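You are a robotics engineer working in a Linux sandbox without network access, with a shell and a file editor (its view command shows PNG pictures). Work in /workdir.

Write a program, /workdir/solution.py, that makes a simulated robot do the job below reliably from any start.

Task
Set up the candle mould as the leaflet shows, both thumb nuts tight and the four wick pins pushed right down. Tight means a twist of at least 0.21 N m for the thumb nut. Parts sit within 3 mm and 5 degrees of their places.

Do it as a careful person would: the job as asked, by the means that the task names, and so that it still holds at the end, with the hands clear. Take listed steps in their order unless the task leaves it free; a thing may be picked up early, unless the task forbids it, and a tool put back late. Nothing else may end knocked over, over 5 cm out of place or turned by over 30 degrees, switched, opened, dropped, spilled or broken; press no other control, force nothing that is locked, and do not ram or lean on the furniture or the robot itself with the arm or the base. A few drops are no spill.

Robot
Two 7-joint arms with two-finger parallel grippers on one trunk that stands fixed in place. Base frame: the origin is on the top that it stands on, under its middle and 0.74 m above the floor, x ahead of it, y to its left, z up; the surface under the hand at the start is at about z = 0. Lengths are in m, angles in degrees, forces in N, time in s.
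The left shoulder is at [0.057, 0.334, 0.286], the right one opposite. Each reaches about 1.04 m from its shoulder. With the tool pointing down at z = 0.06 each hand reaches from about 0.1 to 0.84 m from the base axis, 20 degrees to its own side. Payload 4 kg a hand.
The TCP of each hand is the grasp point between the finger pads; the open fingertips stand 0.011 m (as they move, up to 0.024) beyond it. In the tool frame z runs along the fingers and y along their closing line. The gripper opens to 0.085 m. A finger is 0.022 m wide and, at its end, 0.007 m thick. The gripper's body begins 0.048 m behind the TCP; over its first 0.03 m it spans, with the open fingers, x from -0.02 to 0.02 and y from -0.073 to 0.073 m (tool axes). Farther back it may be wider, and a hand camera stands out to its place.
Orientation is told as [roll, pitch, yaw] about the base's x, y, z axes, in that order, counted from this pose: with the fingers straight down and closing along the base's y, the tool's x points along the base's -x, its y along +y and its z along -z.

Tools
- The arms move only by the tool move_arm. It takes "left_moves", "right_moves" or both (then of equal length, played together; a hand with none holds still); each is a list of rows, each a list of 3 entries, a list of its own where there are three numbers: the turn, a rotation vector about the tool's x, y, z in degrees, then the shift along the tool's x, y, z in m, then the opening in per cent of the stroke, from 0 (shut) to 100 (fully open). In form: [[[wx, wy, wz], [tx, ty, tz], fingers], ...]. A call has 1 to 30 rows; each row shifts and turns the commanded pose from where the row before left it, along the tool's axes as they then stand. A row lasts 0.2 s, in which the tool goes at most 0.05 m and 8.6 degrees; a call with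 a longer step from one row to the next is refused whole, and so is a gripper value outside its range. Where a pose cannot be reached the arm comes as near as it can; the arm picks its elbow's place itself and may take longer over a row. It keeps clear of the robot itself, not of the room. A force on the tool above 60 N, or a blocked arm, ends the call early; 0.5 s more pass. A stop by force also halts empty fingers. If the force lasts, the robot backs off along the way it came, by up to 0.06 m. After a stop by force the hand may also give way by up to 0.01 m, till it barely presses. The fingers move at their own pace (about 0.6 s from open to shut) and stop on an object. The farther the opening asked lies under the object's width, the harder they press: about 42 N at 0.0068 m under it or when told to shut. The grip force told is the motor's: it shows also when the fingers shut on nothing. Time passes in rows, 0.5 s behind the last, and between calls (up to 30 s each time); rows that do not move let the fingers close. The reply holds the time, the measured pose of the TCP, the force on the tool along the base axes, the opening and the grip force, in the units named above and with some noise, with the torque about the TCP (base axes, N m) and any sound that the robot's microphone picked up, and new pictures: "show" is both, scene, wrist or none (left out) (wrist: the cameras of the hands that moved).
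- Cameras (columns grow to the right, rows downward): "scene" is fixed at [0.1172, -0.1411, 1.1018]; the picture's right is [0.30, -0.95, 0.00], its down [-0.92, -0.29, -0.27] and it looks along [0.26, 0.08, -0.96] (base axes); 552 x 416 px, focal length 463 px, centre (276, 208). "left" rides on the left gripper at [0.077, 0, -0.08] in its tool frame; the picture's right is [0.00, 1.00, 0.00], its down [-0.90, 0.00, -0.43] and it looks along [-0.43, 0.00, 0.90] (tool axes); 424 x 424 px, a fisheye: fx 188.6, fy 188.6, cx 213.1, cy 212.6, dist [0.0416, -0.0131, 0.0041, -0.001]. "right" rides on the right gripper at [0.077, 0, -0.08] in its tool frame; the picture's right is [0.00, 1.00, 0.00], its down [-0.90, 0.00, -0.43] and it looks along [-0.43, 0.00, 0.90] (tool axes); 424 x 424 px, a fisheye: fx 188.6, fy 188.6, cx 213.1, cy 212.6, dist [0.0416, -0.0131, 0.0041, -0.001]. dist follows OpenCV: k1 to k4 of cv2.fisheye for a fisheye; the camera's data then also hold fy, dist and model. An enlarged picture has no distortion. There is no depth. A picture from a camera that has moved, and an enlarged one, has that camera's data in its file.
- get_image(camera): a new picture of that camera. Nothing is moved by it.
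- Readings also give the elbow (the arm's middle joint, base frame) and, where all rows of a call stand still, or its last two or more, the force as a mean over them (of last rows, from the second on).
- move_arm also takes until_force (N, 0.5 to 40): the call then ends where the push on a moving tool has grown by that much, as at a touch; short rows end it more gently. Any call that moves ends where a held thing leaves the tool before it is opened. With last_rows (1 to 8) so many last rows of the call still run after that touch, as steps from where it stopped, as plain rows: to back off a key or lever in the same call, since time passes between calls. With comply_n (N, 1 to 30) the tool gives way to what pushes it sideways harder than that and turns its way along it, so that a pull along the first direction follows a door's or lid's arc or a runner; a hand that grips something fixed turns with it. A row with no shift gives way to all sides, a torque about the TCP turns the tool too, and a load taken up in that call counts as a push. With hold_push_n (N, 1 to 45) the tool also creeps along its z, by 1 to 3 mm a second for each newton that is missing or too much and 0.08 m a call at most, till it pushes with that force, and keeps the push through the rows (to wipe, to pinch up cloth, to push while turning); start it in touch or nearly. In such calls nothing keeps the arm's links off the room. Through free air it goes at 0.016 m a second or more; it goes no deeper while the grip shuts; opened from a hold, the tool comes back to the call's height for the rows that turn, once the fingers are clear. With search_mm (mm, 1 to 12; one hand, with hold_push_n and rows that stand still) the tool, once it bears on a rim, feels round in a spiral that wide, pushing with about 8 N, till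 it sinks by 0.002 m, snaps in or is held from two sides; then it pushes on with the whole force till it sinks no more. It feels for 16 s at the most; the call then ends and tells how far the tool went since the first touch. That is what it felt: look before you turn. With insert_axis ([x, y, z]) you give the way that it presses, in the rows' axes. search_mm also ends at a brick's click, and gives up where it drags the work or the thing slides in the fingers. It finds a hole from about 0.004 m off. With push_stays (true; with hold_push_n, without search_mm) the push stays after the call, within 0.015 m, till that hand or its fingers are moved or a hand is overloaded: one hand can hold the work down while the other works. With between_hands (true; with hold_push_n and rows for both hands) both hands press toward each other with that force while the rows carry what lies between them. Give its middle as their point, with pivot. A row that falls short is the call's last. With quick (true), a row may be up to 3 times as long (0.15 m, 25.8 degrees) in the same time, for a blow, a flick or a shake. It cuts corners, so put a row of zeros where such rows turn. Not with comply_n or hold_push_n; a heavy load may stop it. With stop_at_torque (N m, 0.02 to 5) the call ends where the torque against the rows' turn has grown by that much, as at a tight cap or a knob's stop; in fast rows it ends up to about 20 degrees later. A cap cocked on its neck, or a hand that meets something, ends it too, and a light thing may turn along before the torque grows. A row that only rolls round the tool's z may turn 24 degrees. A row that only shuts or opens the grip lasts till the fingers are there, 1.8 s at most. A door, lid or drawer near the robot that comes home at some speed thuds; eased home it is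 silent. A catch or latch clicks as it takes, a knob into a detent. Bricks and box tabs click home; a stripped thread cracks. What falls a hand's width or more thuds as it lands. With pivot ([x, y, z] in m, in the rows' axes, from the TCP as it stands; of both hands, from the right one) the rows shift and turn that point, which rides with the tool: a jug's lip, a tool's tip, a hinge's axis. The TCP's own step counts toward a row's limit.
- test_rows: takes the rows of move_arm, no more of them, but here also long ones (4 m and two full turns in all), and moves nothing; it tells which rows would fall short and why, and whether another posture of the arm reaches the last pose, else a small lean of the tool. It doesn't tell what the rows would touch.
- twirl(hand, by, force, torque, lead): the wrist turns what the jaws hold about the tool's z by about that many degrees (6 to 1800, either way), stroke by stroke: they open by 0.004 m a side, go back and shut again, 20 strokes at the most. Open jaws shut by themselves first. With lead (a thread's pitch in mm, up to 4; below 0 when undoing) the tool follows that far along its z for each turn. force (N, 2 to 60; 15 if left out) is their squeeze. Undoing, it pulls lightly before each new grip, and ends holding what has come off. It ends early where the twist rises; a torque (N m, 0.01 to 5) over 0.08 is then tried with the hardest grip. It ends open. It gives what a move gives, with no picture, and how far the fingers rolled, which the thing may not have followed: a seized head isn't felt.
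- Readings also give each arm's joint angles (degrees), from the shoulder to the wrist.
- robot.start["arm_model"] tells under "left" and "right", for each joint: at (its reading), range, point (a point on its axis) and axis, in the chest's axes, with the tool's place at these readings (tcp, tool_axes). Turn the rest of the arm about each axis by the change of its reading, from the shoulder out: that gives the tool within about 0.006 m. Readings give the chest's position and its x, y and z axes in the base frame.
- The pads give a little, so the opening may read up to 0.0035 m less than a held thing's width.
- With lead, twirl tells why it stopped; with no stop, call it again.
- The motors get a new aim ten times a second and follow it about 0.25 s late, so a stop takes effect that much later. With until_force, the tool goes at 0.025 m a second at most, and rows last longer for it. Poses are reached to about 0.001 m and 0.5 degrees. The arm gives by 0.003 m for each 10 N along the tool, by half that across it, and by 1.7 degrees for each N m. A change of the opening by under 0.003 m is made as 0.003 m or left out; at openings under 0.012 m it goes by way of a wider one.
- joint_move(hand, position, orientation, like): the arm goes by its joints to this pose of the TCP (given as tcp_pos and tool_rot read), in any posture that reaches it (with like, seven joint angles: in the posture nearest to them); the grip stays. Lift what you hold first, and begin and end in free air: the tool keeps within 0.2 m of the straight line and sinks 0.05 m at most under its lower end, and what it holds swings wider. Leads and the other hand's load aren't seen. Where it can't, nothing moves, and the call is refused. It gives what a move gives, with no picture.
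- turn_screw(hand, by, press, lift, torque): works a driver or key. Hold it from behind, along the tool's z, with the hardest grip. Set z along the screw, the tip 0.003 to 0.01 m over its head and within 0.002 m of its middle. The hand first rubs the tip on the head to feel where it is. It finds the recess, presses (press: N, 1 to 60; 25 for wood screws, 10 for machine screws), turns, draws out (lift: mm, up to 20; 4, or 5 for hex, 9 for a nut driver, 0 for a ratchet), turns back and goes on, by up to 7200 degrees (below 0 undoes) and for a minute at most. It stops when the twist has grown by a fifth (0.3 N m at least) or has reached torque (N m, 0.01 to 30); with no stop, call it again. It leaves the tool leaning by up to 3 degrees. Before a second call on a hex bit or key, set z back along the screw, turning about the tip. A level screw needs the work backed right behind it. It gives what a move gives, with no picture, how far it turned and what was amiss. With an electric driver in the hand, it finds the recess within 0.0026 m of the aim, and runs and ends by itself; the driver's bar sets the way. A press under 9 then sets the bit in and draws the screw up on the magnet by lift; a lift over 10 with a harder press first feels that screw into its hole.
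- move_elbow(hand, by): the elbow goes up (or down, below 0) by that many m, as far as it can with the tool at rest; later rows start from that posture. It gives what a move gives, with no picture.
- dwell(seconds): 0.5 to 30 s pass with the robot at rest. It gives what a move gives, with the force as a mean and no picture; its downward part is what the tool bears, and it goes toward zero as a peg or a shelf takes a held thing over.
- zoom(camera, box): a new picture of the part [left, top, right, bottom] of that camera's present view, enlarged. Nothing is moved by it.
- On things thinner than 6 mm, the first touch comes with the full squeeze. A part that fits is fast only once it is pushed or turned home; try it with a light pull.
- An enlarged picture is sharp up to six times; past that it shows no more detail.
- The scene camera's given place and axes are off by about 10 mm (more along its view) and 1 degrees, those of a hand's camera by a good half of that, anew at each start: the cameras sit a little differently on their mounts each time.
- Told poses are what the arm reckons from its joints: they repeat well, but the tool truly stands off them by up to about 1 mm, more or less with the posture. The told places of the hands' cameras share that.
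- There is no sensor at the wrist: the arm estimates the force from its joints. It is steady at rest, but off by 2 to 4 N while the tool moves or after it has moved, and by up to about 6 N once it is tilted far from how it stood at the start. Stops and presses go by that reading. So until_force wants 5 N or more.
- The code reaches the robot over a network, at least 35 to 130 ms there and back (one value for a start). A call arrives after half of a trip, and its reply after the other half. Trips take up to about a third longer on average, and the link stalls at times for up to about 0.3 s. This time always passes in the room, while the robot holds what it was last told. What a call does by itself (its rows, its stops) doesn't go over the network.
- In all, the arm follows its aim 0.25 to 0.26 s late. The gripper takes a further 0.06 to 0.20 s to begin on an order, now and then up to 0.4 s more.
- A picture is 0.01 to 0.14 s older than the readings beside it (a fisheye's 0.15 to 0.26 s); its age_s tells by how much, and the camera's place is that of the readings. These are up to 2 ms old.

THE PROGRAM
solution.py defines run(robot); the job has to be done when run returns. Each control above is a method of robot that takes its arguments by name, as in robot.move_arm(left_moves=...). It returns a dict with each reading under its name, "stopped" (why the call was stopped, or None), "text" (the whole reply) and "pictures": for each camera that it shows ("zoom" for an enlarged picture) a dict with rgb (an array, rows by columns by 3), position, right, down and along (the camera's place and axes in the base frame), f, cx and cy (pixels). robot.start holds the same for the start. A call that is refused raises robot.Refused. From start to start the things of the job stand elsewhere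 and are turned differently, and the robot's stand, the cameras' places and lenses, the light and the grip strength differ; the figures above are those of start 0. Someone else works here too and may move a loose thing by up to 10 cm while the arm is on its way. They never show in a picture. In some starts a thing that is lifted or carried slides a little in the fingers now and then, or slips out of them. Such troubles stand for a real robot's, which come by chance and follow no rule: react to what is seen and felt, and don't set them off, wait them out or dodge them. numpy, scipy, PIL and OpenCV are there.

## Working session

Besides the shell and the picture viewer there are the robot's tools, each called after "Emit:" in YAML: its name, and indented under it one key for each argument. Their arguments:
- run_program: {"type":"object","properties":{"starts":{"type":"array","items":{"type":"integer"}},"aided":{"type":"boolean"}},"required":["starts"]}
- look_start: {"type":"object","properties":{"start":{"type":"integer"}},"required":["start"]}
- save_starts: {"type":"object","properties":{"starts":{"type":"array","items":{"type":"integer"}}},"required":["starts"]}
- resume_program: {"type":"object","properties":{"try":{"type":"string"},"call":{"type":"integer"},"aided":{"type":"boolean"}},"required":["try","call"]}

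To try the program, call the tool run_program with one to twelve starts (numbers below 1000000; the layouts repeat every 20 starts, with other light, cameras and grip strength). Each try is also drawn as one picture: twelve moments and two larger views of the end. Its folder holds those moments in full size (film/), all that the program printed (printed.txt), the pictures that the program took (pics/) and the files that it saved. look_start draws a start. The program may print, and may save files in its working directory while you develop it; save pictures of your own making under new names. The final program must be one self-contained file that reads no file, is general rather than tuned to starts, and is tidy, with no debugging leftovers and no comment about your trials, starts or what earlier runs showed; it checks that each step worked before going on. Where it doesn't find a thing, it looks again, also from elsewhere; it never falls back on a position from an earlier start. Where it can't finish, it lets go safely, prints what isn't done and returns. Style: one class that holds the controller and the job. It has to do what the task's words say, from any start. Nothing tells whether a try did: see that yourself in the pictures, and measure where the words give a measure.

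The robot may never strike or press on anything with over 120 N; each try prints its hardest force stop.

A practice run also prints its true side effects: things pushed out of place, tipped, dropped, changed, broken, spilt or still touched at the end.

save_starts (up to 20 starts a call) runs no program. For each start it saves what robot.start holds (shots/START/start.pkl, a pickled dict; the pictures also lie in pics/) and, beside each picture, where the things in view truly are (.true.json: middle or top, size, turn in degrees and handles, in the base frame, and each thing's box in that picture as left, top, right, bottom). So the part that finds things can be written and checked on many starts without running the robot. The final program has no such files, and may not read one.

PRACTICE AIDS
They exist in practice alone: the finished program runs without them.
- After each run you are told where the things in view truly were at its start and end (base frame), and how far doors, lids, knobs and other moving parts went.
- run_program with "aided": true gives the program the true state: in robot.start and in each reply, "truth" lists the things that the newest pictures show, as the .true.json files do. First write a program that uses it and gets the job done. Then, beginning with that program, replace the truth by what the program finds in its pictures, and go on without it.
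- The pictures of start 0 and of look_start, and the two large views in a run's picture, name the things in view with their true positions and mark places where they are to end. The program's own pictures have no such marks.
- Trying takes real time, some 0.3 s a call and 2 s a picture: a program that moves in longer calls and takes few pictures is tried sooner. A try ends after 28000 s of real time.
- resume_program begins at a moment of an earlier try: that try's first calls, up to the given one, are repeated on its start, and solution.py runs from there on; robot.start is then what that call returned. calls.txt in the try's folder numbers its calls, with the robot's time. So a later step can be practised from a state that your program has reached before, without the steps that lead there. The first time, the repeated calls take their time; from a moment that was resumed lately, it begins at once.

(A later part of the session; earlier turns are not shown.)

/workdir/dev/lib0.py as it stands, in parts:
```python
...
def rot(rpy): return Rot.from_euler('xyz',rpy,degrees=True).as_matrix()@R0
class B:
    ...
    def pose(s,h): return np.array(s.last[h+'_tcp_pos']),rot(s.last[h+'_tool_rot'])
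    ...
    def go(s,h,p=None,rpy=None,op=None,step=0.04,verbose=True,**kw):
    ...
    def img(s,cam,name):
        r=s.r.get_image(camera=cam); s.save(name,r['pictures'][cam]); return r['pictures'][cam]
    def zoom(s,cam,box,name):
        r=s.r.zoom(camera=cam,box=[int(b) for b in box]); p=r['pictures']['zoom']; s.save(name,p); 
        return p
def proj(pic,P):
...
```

Emit:
run_program:
  starts: [0]
  aided: true

```text
start 0: the program ran to its end; ended at 8 s after 14 calls; force stops 0; side effects: none; picture: runs/002_start0/film.png
truly, at the start (base frame, m): mould base middle [0.385, -0.04, 0.083], turned -89.0 degrees; silicone plug middle [0.203, 0.024, 0.013], turned 124.0 degrees; mould tube middle [0.264, 0.1, 0.045], turned 3.0 degrees; wick pin middle [0.441, -0.292, 0.084], turned -90.0 degrees; silicone plug middle [0.2, 0.194, 0.013], turned 34.0 degrees; mould tube middle [0.398, 0.214, 0.045], turned 1.0 degrees; wick pin middle [0.441, -0.331, 0.084], turned -90.0 degrees; silicone plug middle [0.232, 0.36, 0.013], turned 62.0 degrees; mould tube middle [0.573, 0.207, 0.045], turned 45.0 degrees; wick pin middle [0.442, -0.37, 0.084], turned -90.0 degrees; silicone plug middle [0.385, 0.374, 0.013], turned -57.0 degrees; mould tube middle [0.302, 0.265, 0.045], turned -175.0 degrees; wick pin middle [0.442, -0.409, 0.084], turned -90.0 degrees; pouring plate middle [0.19, -0.206, 0.007], turned -89.0 degrees; pin guide bar middle [0.475, -0.05, 0.017], turned -90.0 degrees; spacer middle [0.338, -0.231, 0.01], turned 49.0 degrees
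truly, at the end (base frame, m): mould base middle [0.385, -0.04, 0.083], turned -89.0 degrees; silicone plug middle [0.203, 0.024, 0.013], turned 124.0 degrees; mould tube middle [0.264, 0.1, 0.045], turned 3.0 degrees; wick pin middle [0.441, -0.292, 0.084], turned -90.0 degrees; silicone plug middle [0.2, 0.194, 0.013], turned 34.0 degrees; mould tube middle [0.398, 0.214, 0.045], turned 1.0 degrees; wick pin middle [0.441, -0.331, 0.084], turned -90.0 degrees; silicone plug middle [0.232, 0.36, 0.013], turned 62.0 degrees; mould tube middle [0.573, 0.207, 0.045], turned 45.0 degrees; wick pin middle [0.442, -0.37, 0.084], turned -90.0 degrees; silicone plug middle [0.385, 0.374, 0.013], turned -57.0 degrees; mould tube middle [0.302, 0.265, 0.045], turned -175.0 degrees; wick pin middle [0.442, -0.409, 0.084], turned -90.0 degrees; pouring plate middle [0.19, -0.206, 0.007], turned -89.0 degrees; pin guide bar middle [0.475, -0.05, 0.017], turned -90.0 degrees; spacer middle [0.338, -0.231, 0.01], turned 49.0 degrees
, 'f': 278.5, 'cx': 214.5, 'cy': 213.3, 'age_s': 0.166}
0.5645127296447754 (110, 130, 213, 233) (424, 424, 3) {'position': array([ 0.3677, -0.0491,  0.3701]), 'right': array([ 0.001 ,  1.    , -0.0026]), 'down': array([0.637 , 0.0013, 0.7709]), 'along': array([ 0.7709, -0.0024, -0.637 ]), 'f': 660.4, 'cx': 424.3, 'cy': 342.5, 'age_s': 0.166}
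0.5087592601776123 (213, 130, 316, 233) (424, 424, 3) {'position': array([ 0.3677, -0.0491,  0.3701]), 'right': array([ 0.0011,  1.    , -0.0026]), 'down': array([0.637 , 0.0013, 0.7709]), 'along': array([ 0.7709, -0.0024, -0.637 ]), 'f': 661.1, 'cx': 0.3, 'cy': 342.4, 'age_s': 0.179}
0.48164820671081543 (110, 200, 213, 303) (424, 424, 3) {'position': array([ 0.3677, -0.0491,  0.3701]), 'right': array([ 0.0011,  1.    , -0.0026]), 'down': array([0.637 , 0.0013, 0.7709]), 'along': array([ 0.7709, -0.0025, -0.637 ]), 'f': 651.7, 'cx': 424.3, 'cy': 49.6, 'age_s': 0.159}
0.5544610023498535 (213, 200, 316, 303) (424, 424, 3) {'position': array([ 0.3677, -0.0491,  0.3701]), 'right': array([ 0.0011,  1.    , -0.0026]), 'down': array([0.637 , 0.0013, 0.7709]), 'along': array([ 0.7709, -0.0025, -0.637 ]), 'f': 651.7, 'cx': 0.3, 'cy': 49.6, 'age_s': 0.172}
0.6299192905426025 (0, 0, 424, 424) (424, 424, 3) {'position': array([ 0.3677, -0.0491,  0.3701]), 'right': array([ 0.0011,  1.    , -0.0026]), 'down': array([0.637 , 0.0013, 0.7709]), 'along': array([ 0.7709, -0.0025, -0.637 ]), 'f': 98.9, 'cx': 211.8, 'cy': 211.8, 'age_s': 0.185}
0.5011029243469238 (180, 180, 220, 220) (424, 424, 3) {'position': array([ 0.3677, -0.0491,  0.3701]), 'right': array([ 0.0012,  1.    , -0.0026]), 'down': array([0.637 , 0.0013, 0.7709]), 'along': array([ 0.7709, -0.0025, -0.637 ]), 'f': 1581.7, 'cx': 323.8, 'cy': 319.7, 'age_s': 0.175}
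0.5806064605712891 (150, 180, 270, 220) (424, 424, 3) {'position': array([ 0.3677, -0.0491,  0.3701]), 'right': array([ 0.0011,  1.    , -0.0027]), 'down': array([0.6371, 0.0013, 0.7708]), 'along': array([ 0.7708, -0.0025, -0.6371]), 'f': 639.9, 'cx': 223.5, 'cy': 256.7, 'age_s': 0.165}
3.21 times; it has an f, cx and cy of its own
right go [ 0.35 -0.4   0.35] -> [0.35, -0.3995, 0.3496] [-0.2, 0.1, 0.0] F [-0.7, -0.9, -1.9] w 0.0852 0.1 t 8.0 None
(416, 552, 3) {'position': array([ 0.1172, -0.1411,  1.1018]), 'right': array([ 0.2974, -0.9548,  0.    ]), 'down': array([-0.9187, -0.2861, -0.2721]), 'along': array([ 0.2598,  0.0809, -0.9623]), 'f': 1070.4, 'cx': 139.6, 'cy': 457.6, 'age_s': 0.048}
['Refused', 'start']
```

```bash
cd /workdir; ls -R runs/002_start0 | head -80; cat runs/002_start0/calls.txt; head -30 runs/002_start0/printed.txt; cat > dev/mont.py <<'E'
import sys,cv2,numpy as np
def mont(files,out,cols=3,size=600,label=True):
    ims=[]
    for f in files:
        im=cv2.imread(f) if isinstance(f,str) else f
        s=size/max(im.shape[:2]); im=cv2.resize(im,None,fx=s,fy=s,interpolation=cv2.INTER_CUBIC if s>1 else cv2.INTER_AREA)
        c=np.zeros((size,size,3),np.uint8); c[:min(size,im.shape[0]),:min(size,im.shape[1])]=im[:size,:size]
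        if label and isinstance(f,str): cv2.putText(c,f.split('/')[-1][:-4],(4,16),0,0.5,(0,255,0),1)
        ims.append(c)
    while len(ims)%cols: ims.append(np.zeros_like(ims[0]))
    cv2.imwrite(out,np.vstack([np.hstack(ims[i:i+cols]) for i in range(0,len(ims),cols)]))
if __name__=='__main__':
    mont(sys.argv[3:],'/workdir/v/a.png',int(sys.argv[1]),int(sys.argv[2]))
E
cd runs/002_start0; python3 /workdir/dev/mont.py 3 560 r0.png z0.png z1.png z2.png z3.png s0.png
```

```text
runs/002_start0:
calls.txt
film
film.png
pics
printed.txt
r0.pkl
r0.png
s0.pkl
s0.png
solution.py
z0.pkl
z0.png
z1.pkl
z1.png
z2.pkl
z2.png
z3.pkl
z3.png
z4.pkl
z4.png
z5.pkl
z5.png
z6.pkl
z6.png
z7.pkl
z7.png

runs/002_start0/film:
00_0s.png
01_0s.png
02_0s.png
03_8s.png
04_8s.png
05_8s.png
06_8s.png
07_8s.png
08_8s.png
09_8s.png
10_8s.png
11_8s.png

runs/002_start0/pics:
000_left.json
000_left.png
000_right.json
000_right.png
000_scene.json
000_scene.png
003_right.json
003_right.png
004_zoom.json
004_zoom.png
005_zoom.json
005_zoom.png
006_zoom.json
006_zoom.png
007_zoom.json
007_zoom.png
008_zoom.json
008_zoom.png
009_zoom.json
009_zoom.png
010_zoom.json
010_zoom.png
011_zoom.json
011_zoom.png
012_zoom.json
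012_zoom.png
015_zoom.json
015_zoom.png
1 1.4 s move_arm
2 3.9 s move_arm
3 4.0 s get_image
4 4.0 s zoom
5 4.1 s zoom
6 4.2 s zoom
7 4.3 s zoom
8 4.4 s zoom
9 4.5 s zoom
10 4.5 s zoom
11 4.6 s zoom
12 4.7 s zoom
13 8.0 s move_arm
14 8.1 s zoom
left go [0.35 0.35 0.35] -> [0.3498, 0.3503, 0.3501] [-0.2, -0.2, 0.1] F [0.2, 0.2, 1.1] w 0.0852 0.2 t 1.4 None
right go [ 0.47 -0.05  0.33] -> [0.47, -0.0501, 0.33] [-0.1, -24.8, 0.0] F [-1.5, 0.5, -2.3] w 0.0852 0.1 t 3.9 None
time_s: 3.9
left_tcp_pos: [0.3502, 0.3499, 0.3501]
left_tool_rot: [0.0, 0.0, 0.1]
left_force: [-0.1, -0.3, 0.9]
left_wrist_torque: [0.01, -0.02, 0.06]
left_width: 0.0852
left_gripper_force: 0.1
left_joint angles: [-76.5, 30.1, -108.6, 99.7, 28.3, 90.6, 145.5]
left_elbow: [0.095, 0.5328, 0.653]
right_tcp_pos: [0.47, -0.0501, 0.33]
right_tool_rot: [-0.1, -24.8, 0.0]
right_force: [-1.5, 0.5, -2.3]
right_wrist_torque: [-0.02, -0.19, -0.1]
right_width: 0.0852
right_gripper_force: 0.1
right_joint angles: [-0.8, 25.9, -67.8, 91.4, 48.8, 71.9, 104.1]
right_elbow: [0.2378, -0.342, 0.6671]
right joints allow a turn about the tool's z of: [300.0, -80.0]
chest position: [-0.0, -0.0002, 0.2858]
chest axes: [[1.0, 0.0, 0.0], [0.0, 1.0, 0.0], [0.0, 0.0, 1.0]]
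0.8251762390136719
0.5520462989807129 (100, 100, 324, 324) (424, 424, 3) {'position': array([ 0.3676, -0.0491,  0.3701]), 'right': array([ 0.001 ,  1.    , -0.0025]), 'down': array([0.637 , 0.0013, 0.7709]), 'along': array([ 0.7709, -0.0023, -0.637 ]), 'f': 278.5, 'cx': 214.5, 'cy': 213.3, 'age_s': 0.166}
0.5645127296447754 (110, 130, 213, 233) (424, 424, 3) {'position': array([ 0.3677, -0.0491,  0.3701]), 'right': array([ 0.001 ,  1.    , -0.0026]), 'down': array([0.637 , 0.0013, 0.7709]), 'along': array([ 0.7709, -0.0024, -0.637 ]), 'f': 660.4, 'cx': 424.3, 'cy': 342.5, 'age_s': 0.166}
0.5087592601776123 (213, 130, 316, 233) (424, 424, 3) {'position': array([ 0.3677, -0.0491,  0.3701]), 'right': array([ 0.0011,  1.    , -0.0026]), 'down': array([0.637 , 0.0013, 0.7709]), 'along': array([ 0.7709, -0.0024, -0.637 ]), 'f': 661.1, 'cx': 0.3, 'cy': 342.4, 'age_s': 0.179}
0.48164820671081543 (110, 200, 213, 303) (424, 424, 3) {'position': array([ 0.3677, -0.0491,  0.3701]), 'right': array([ 0.0011,  1.    , -0.0026]), 'down': array([0.637 , 0.0013, 0.7709]), 'along': array([ 0.7709, -0.0025, -0.637 ]), 'f': 651.7, 'cx': 424.3, 'cy': 49.6, 'age_s': 0.159}
0.5544610023498535 (213, 200, 316, 303) (424, 424, 3) {'position': array([ 0.3677, -0.0491,  0.3701]), 'right': array([ 0.0011,  1.    , -0.0026]), 'down': array([0.637 , 0.0013, 0.7709]), 'along': array([ 0.7709, -0.0025, -0.637 ]), 'f': 651.7, 'cx': 0.3, 'cy': 49.6, 'age_s': 0.172}
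0.6299192905426025 (0, 0, 424, 424) (424, 424, 3) {'position': array([ 0.3677, -0.0491,  0.3701]), 'right': array([ 0.0011,  1.    , -0.0026]), 'down': array([0.637 , 0.0013, 0.7709]), 'along': array([ 0.7709, -0.0025, -0.637 ]), 'f': 98.9, 'cx': 211.8, 'cy': 211.8, 'age_s': 0.185}
0.5011029243469238 (180, 180, 220, 220) (424, 424, 3) {'position': array([ 0.3677, -0.0491,  0.3701]), 'right': array([ 0.0012,  1.    , -0.0026]), 'down': array([0.637 , 0.0013, 0.7709]), 'along': array([ 0.7709, -0.0025, -0.637 ]), 'f': 1581.7, 'cx': 323.8, 'cy': 319.7, 'age_s': 0.175}
```

View /workdir/v/a.png

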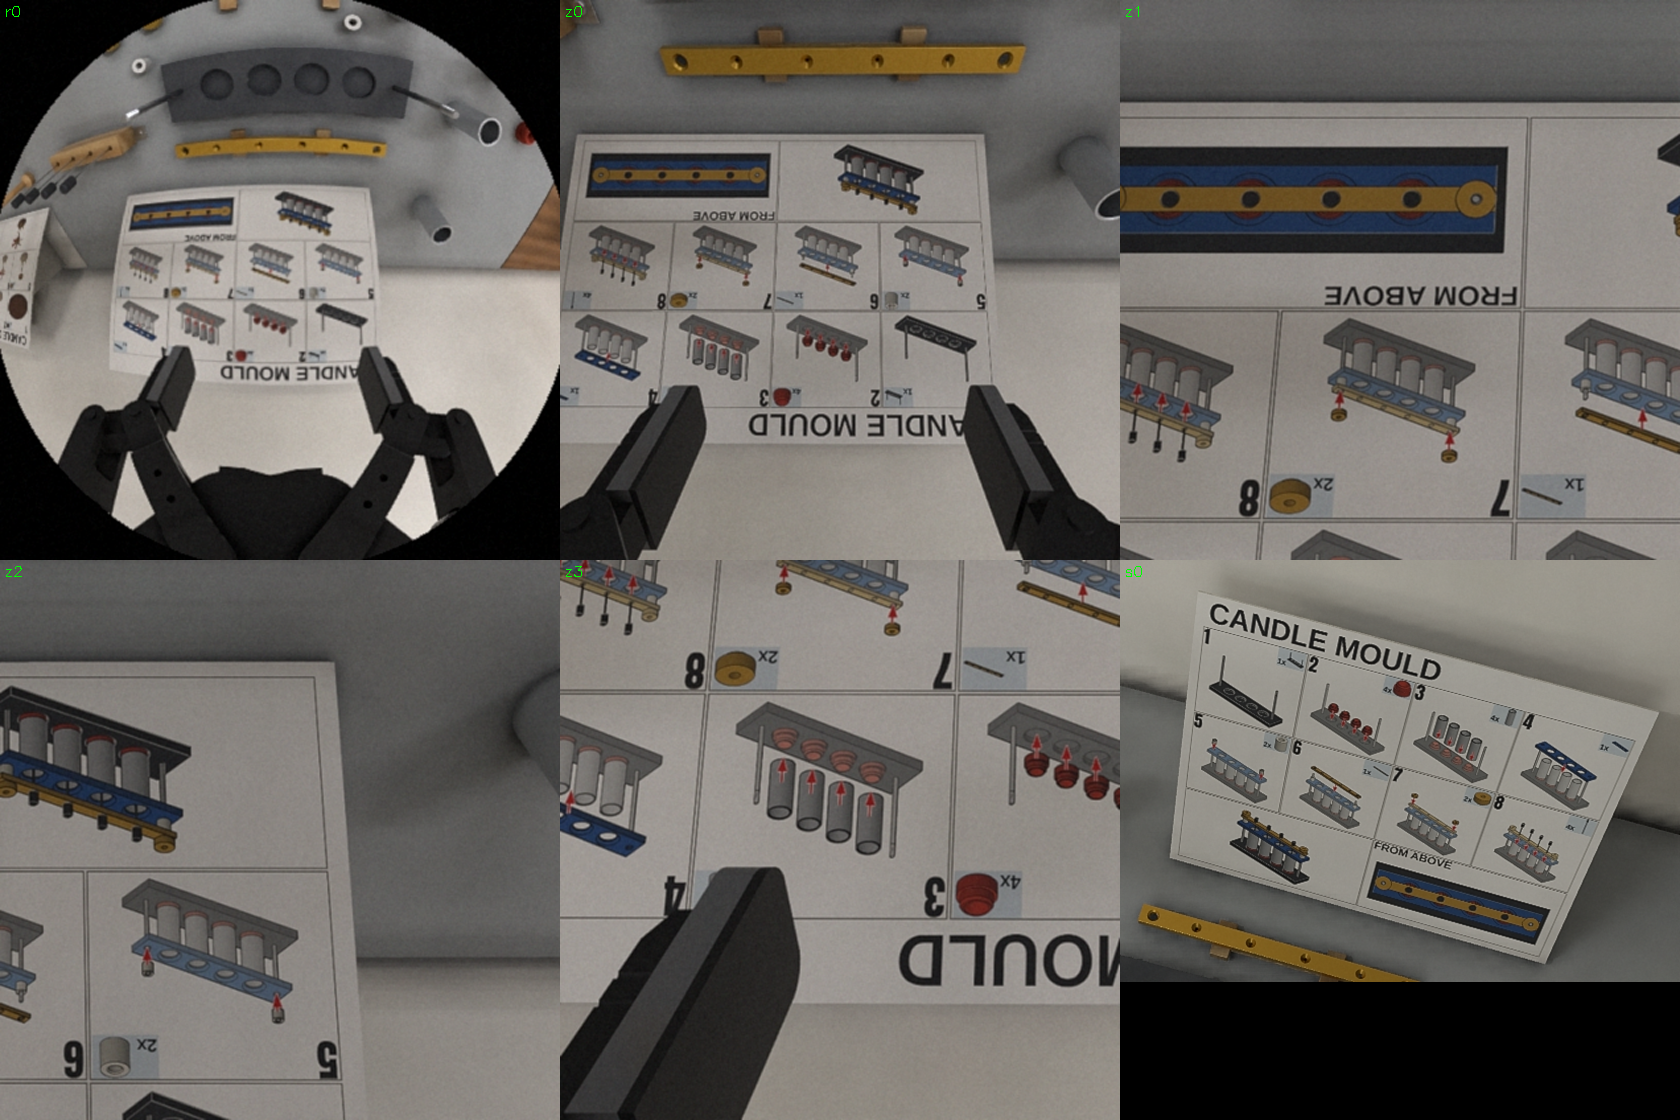

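```bash
cd /workdir; cat >> dev/lib0.py <<'E'
CAM_P=np.array([0.077,0,-0.08]); CAM_A=np.array([-0.4312,0,0.9022]); CAM_D=np.array([-0.9022,0,-0.4312])
FISH=dict(f=188.6,fy=188.6,cx=213.1,cy=212.6,dist=[0.0416,-0.0131,0.0041,-0.001],model='fisheye')
def cam(b,h):
    p,R=b.pose(h)
    return dict(FISH,position=p+R@CAM_P,right=R[:,1],down=R@CAM_D,along=R@CAM_A)
def zat(b,h,P,rad,name):
    c=cam(b,h); uv=proj(c,P); d=np.linalg.norm(np.array(P)-c['position']); r=max(rad/d*190,12)
    box=np.clip([uv[0]-r,uv[1]-r,uv[0]+r,uv[1]+r],0,424)
    return b.zoom(h,box,name)
def aim(b,h,P,dist,rpy,up=10):
    R=rot(rpy); a=np.radians(up); d=R@(CAM_A*np.cos(a)-CAM_D*np.sin(a))
    p=np.array(P)-d*dist-R@CAM_P
    return b.go(h,p,rpy)
E
cat dev/lib0.py - > solution.py <<'E'
def run(robot):
    b=B(robot)
    b.go('left',[0.35,0.35,0.35])
    r=b.go('right',[0.52,-0.05,0.3],[0,-25,0])
    k=0
    for y in (185,250,300):
        for x in (90,160,230):
            b.zoom('right',(x,y-55,x+75,y+20),f'l{k}');k+=1
    b.go('right',[0.45,-0.05,0.3],[0,0,0])
    aim(b,'right',[0.385,-0.04,0.02],0.3,[0,0,0],25)
    zat(b,'right',[0.385,-0.04,0.02],0.16,'base_top')
    zat(b,'right',[0.385,-0.07,0.02],0.06,'base_top2')
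    zat(b,'right',[0.475,-0.13,0.02],0.06,'bar_top')
    zat(b,'right',[0.475,0.03,0.02],0.06,'bar_top2')
    b.go('right',[0.40,-0.18,0.25],[0,0,0])
    aim(b,'right',[0.385,-0.178,0.15],0.15,[0,-25,0],0)
    zat(b,'right',[0.385,-0.178,0.15],0.03,'rod')
    zat(b,'right',[0.338,-0.231,0.01],0.04,'spacer')
    zat(b,'right',[0.441,-0.292,0.14],0.04,'pin')
    b.go('right',[0.36,-0.30,0.25],[0,0,0])
    aim(b,'right',[0.441,-0.35,0.1],0.2,[0,-40,0],0)
    zat(b,'right',[0.441,-0.35,0.1],0.09,'pins')
    zat(b,'right',[0.441,-0.331,0.14],0.03,'pin2')
    zat(b,'right',[0.441,-0.331,0.06],0.03,'pin3')
    b.go('right',[0.3,-0.25,0.22],[0,0,0])
    b.go('right',[0.3,-0.25,0.08],[0,0,0])
    b.img('right','r1')
    zat(b,'right',[0.275,-0.275,0.01],0.035,'nut')
    zat(b,'right',[0.338,-0.231,0.01],0.03,'spacer2')
    zat(b,'right',[0.19,-0.29,0.01],0.06,'plate')
    b.go('right',[0.3,-0.35,0.3],[0,0,0])
    b.go('left',[0.27,0.36,0.25])
    b.go('left',[0.4,0.37,0.07])
    zat(b,'left',[0.385,0.374,0.013],0.035,'plug')
    zat(b,'left',[0.398,0.214,0.045],0.06,'tube')
    zat(b,'left',[0.302,0.265,0.045],0.06,'tube2')
    b.go('left',[0.4,0.37,0.2])
    b.go('left',[0.44,0.214,0.16])
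    zat(b,'left',[0.398,0.214,0.08],0.035,'tube3')
    zat(b,'left',[0.573,0.207,0.05],0.06,'tube4')
    b.go('left',[0.27,0.36,0.3])
E
```

```text
(no output)
```

Emit:
run_program:
  starts: [0]

```text
start 0: the program ran to its end; ended at 29 s after 44 calls; force stops 0; side effects: none; picture: runs/003_start0/film.png
truly, at the start (base frame, m): mould base middle [0.385, -0.04, 0.083], turned -89.0 degrees; silicone plug middle [0.203, 0.024, 0.013], turned 124.0 degrees; mould tube middle [0.264, 0.1, 0.045], turned 3.0 degrees; wick pin middle [0.441, -0.292, 0.084], turned -90.0 degrees; silicone plug middle [0.2, 0.194, 0.013], turned 34.0 degrees; mould tube middle [0.398, 0.214, 0.045], turned 1.0 degrees; wick pin middle [0.441, -0.331, 0.084], turned -90.0 degrees; silicone plug middle [0.232, 0.36, 0.013], turned 62.0 degrees; mould tube middle [0.573, 0.207, 0.045], turned 45.0 degrees; wick pin middle [0.442, -0.37, 0.084], turned -90.0 degrees; silicone plug middle [0.385, 0.374, 0.013], turned -57.0 degrees; mould tube middle [0.302, 0.265, 0.045], turned -175.0 degrees; wick pin middle [0.442, -0.409, 0.084], turned -90.0 degrees; pouring plate middle [0.19, -0.206, 0.007], turned -89.0 degrees; pin guide bar middle [0.475, -0.05, 0.017], turned -90.0 degrees; spacer middle [0.338, -0.231, 0.01], turned 49.0 degrees
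truly, at the end (base frame, m): mould base middle [0.385, -0.04, 0.083], turned -89.0 degrees; silicone plug middle [0.203, 0.024, 0.013], turned 124.0 degrees; mould tube middle [0.264, 0.1, 0.045], turned 3.0 degrees; wick pin middle [0.441, -0.292, 0.084], turned -90.0 degrees; silicone plug middle [0.2, 0.194, 0.013], turned 34.0 degrees; mould tube middle [0.398, 0.214, 0.045], turned 1.0 degrees; wick pin middle [0.441, -0.331, 0.084], turned -90.0 degrees; silicone plug middle [0.232, 0.36, 0.013], turned 62.0 degrees; mould tube middle [0.573, 0.207, 0.045], turned 45.0 degrees; wick pin middle [0.442, -0.37, 0.084], turned -90.0 degrees; silicone plug middle [0.385, 0.374, 0.013], turned -57.0 degrees; mould tube middle [0.302, 0.265, 0.045], turned -175.0 degrees; wick pin middle [0.442, -0.409, 0.084], turned -90.0 degrees; pouring plate middle [0.19, -0.206, 0.007], turned -89.0 degrees; pin guide bar middle [0.475, -0.05, 0.017], turned -90.0 degrees; spacer middle [0.338, -0.231, 0.01], turned 49.0 degrees
left go [0.35 0.35 0.35] -> [0.3498, 0.3503, 0.3501] [-0.2, -0.2, 0.1] F [0.2, 0.2, 1.1] w 0.0852 0.2 t 1.4 None
right go [ 0.52 -0.05  0.3 ] -> [0.5193, -0.0493, 0.2998] [-0.1, -24.9, -0.3] F [-2.1, -0.7, -3.3] w 0.0852 0.1 t 3.1 None
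right go [ 0.45 -0.05  0.3 ] -> [0.4495, -0.0497, 0.3003] [0.3, 0.0, 0.0] F [0.8, -1.6, -1.5] w 0.0852 0.1 t 5.3 None
right go [ 0.4591 -0.04    0.24  ] -> [0.4588, -0.04, 0.2394] [0.2, 0.0, 0.0] F [0.2, 1.3, -1.0] w 0.0852 0.0 t 6.4 None
right go [ 0.4  -0.18  0.25] -> [0.3999, -0.1802, 0.2497] [0.1, -0.2, -0.1] F [-0.9, -1.8, -1.2] w 0.0852 0.0 t 8.2 None
right go [ 0.3728 -0.178   0.2054] -> [0.3727, -0.1782, 0.2054] [-0.3, -25.1, 0.2] F [-1.3, -0.8, -2.3] w 0.0852 0.0 t 9.5 None
right go [ 0.36 -0.3   0.25] -> [0.3596, -0.2991, 0.2496] [0.4, -0.3, 0.1] F [0.7, 1.1, -1.5] w 0.0852 0.0 t 11.3 None
right go [ 0.3694 -0.35    0.171 ] -> [0.3673, -0.336, 0.1925] [0.1, -29.3, 0.0] F [-2.8, 0.9, -2.5] w 0.0852 0.0 t 12.8 None
right go [ 0.3  -0.25  0.22] -> [0.3086, -0.2367, 0.2531] [0.0, 10.7, 0.1] F [0.0, -0.5, -2.5] w 0.0852 0.0 t 14.8 None
right go [ 0.3  -0.25  0.08] -> [0.2813, -0.2365, 0.1161] [0.0, 10.9, 0.1] F [-0.1, 0.6, -1.8] w 0.0852 0.1 t 16.4 None
right go [ 0.3  -0.35  0.3 ] -> [0.3232, -0.3362, 0.3319] [0.2, 10.6, 0.1] F [-0.1, 1.1, -1.8] w 0.0852 0.0 t 18.7 None
left go [0.27 0.36 0.25] -> [0.2701, 0.3595, 0.2499] [0.0, -0.1, 0.1] F [-1.3, 0.2, 0.3] w 0.0852 0.1 t 20.0 None
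left go [0.4  0.37 0.07] -> [0.3998, 0.3692, 0.07] [-0.1, 0.1, 0.1] F [-0.4, -1.1, 0.6] w 0.0852 0.1 t 21.9 None
left go [0.4  0.37 0.2 ] -> [0.4, 0.3697, 0.2005] [0.0, -0.1, 0.1] F [-1.5, -0.4, -0.4] w 0.0852 0.1 t 23.5 None
left go [0.44  0.214 0.16 ] -> [0.4396, 0.2145, 0.1606] [0.0, 0.0, 0.1] F [-1.1, -0.2, -0.4] w 0.0852 0.1 t 25.9 None
left go [0.27 0.36 0.3 ] -> [0.271, 0.3594, 0.3002] [0.0, 0.0, 0.1] F [0.6, -0.1, 0.3] w 0.0852 0.0 t 28.7 None
```

```bash
cd /workdir/runs/003_start0; python3 - <<'E'
import sys; sys.path.insert(0,'/workdir/dev')
from mont import *
mont([cv2.imread(f'l{k}.png')[::-1,::-1].copy() for k in range(8,-1,-1)],'/workdir/v/a.png',3,520)
mont([f+'.png' for f in 'base_top base_top2 bar_top bar_top2 rod spacer pin pins pin2'.split()],'/workdir/v/b.png',3,520)
mont([f+'.png' for f in 'pin3 nut spacer2 plate plug tube tube2 tube3 tube4'.split()],'/workdir/v/c.png',3,520)
E
```

```text
(no output)
```

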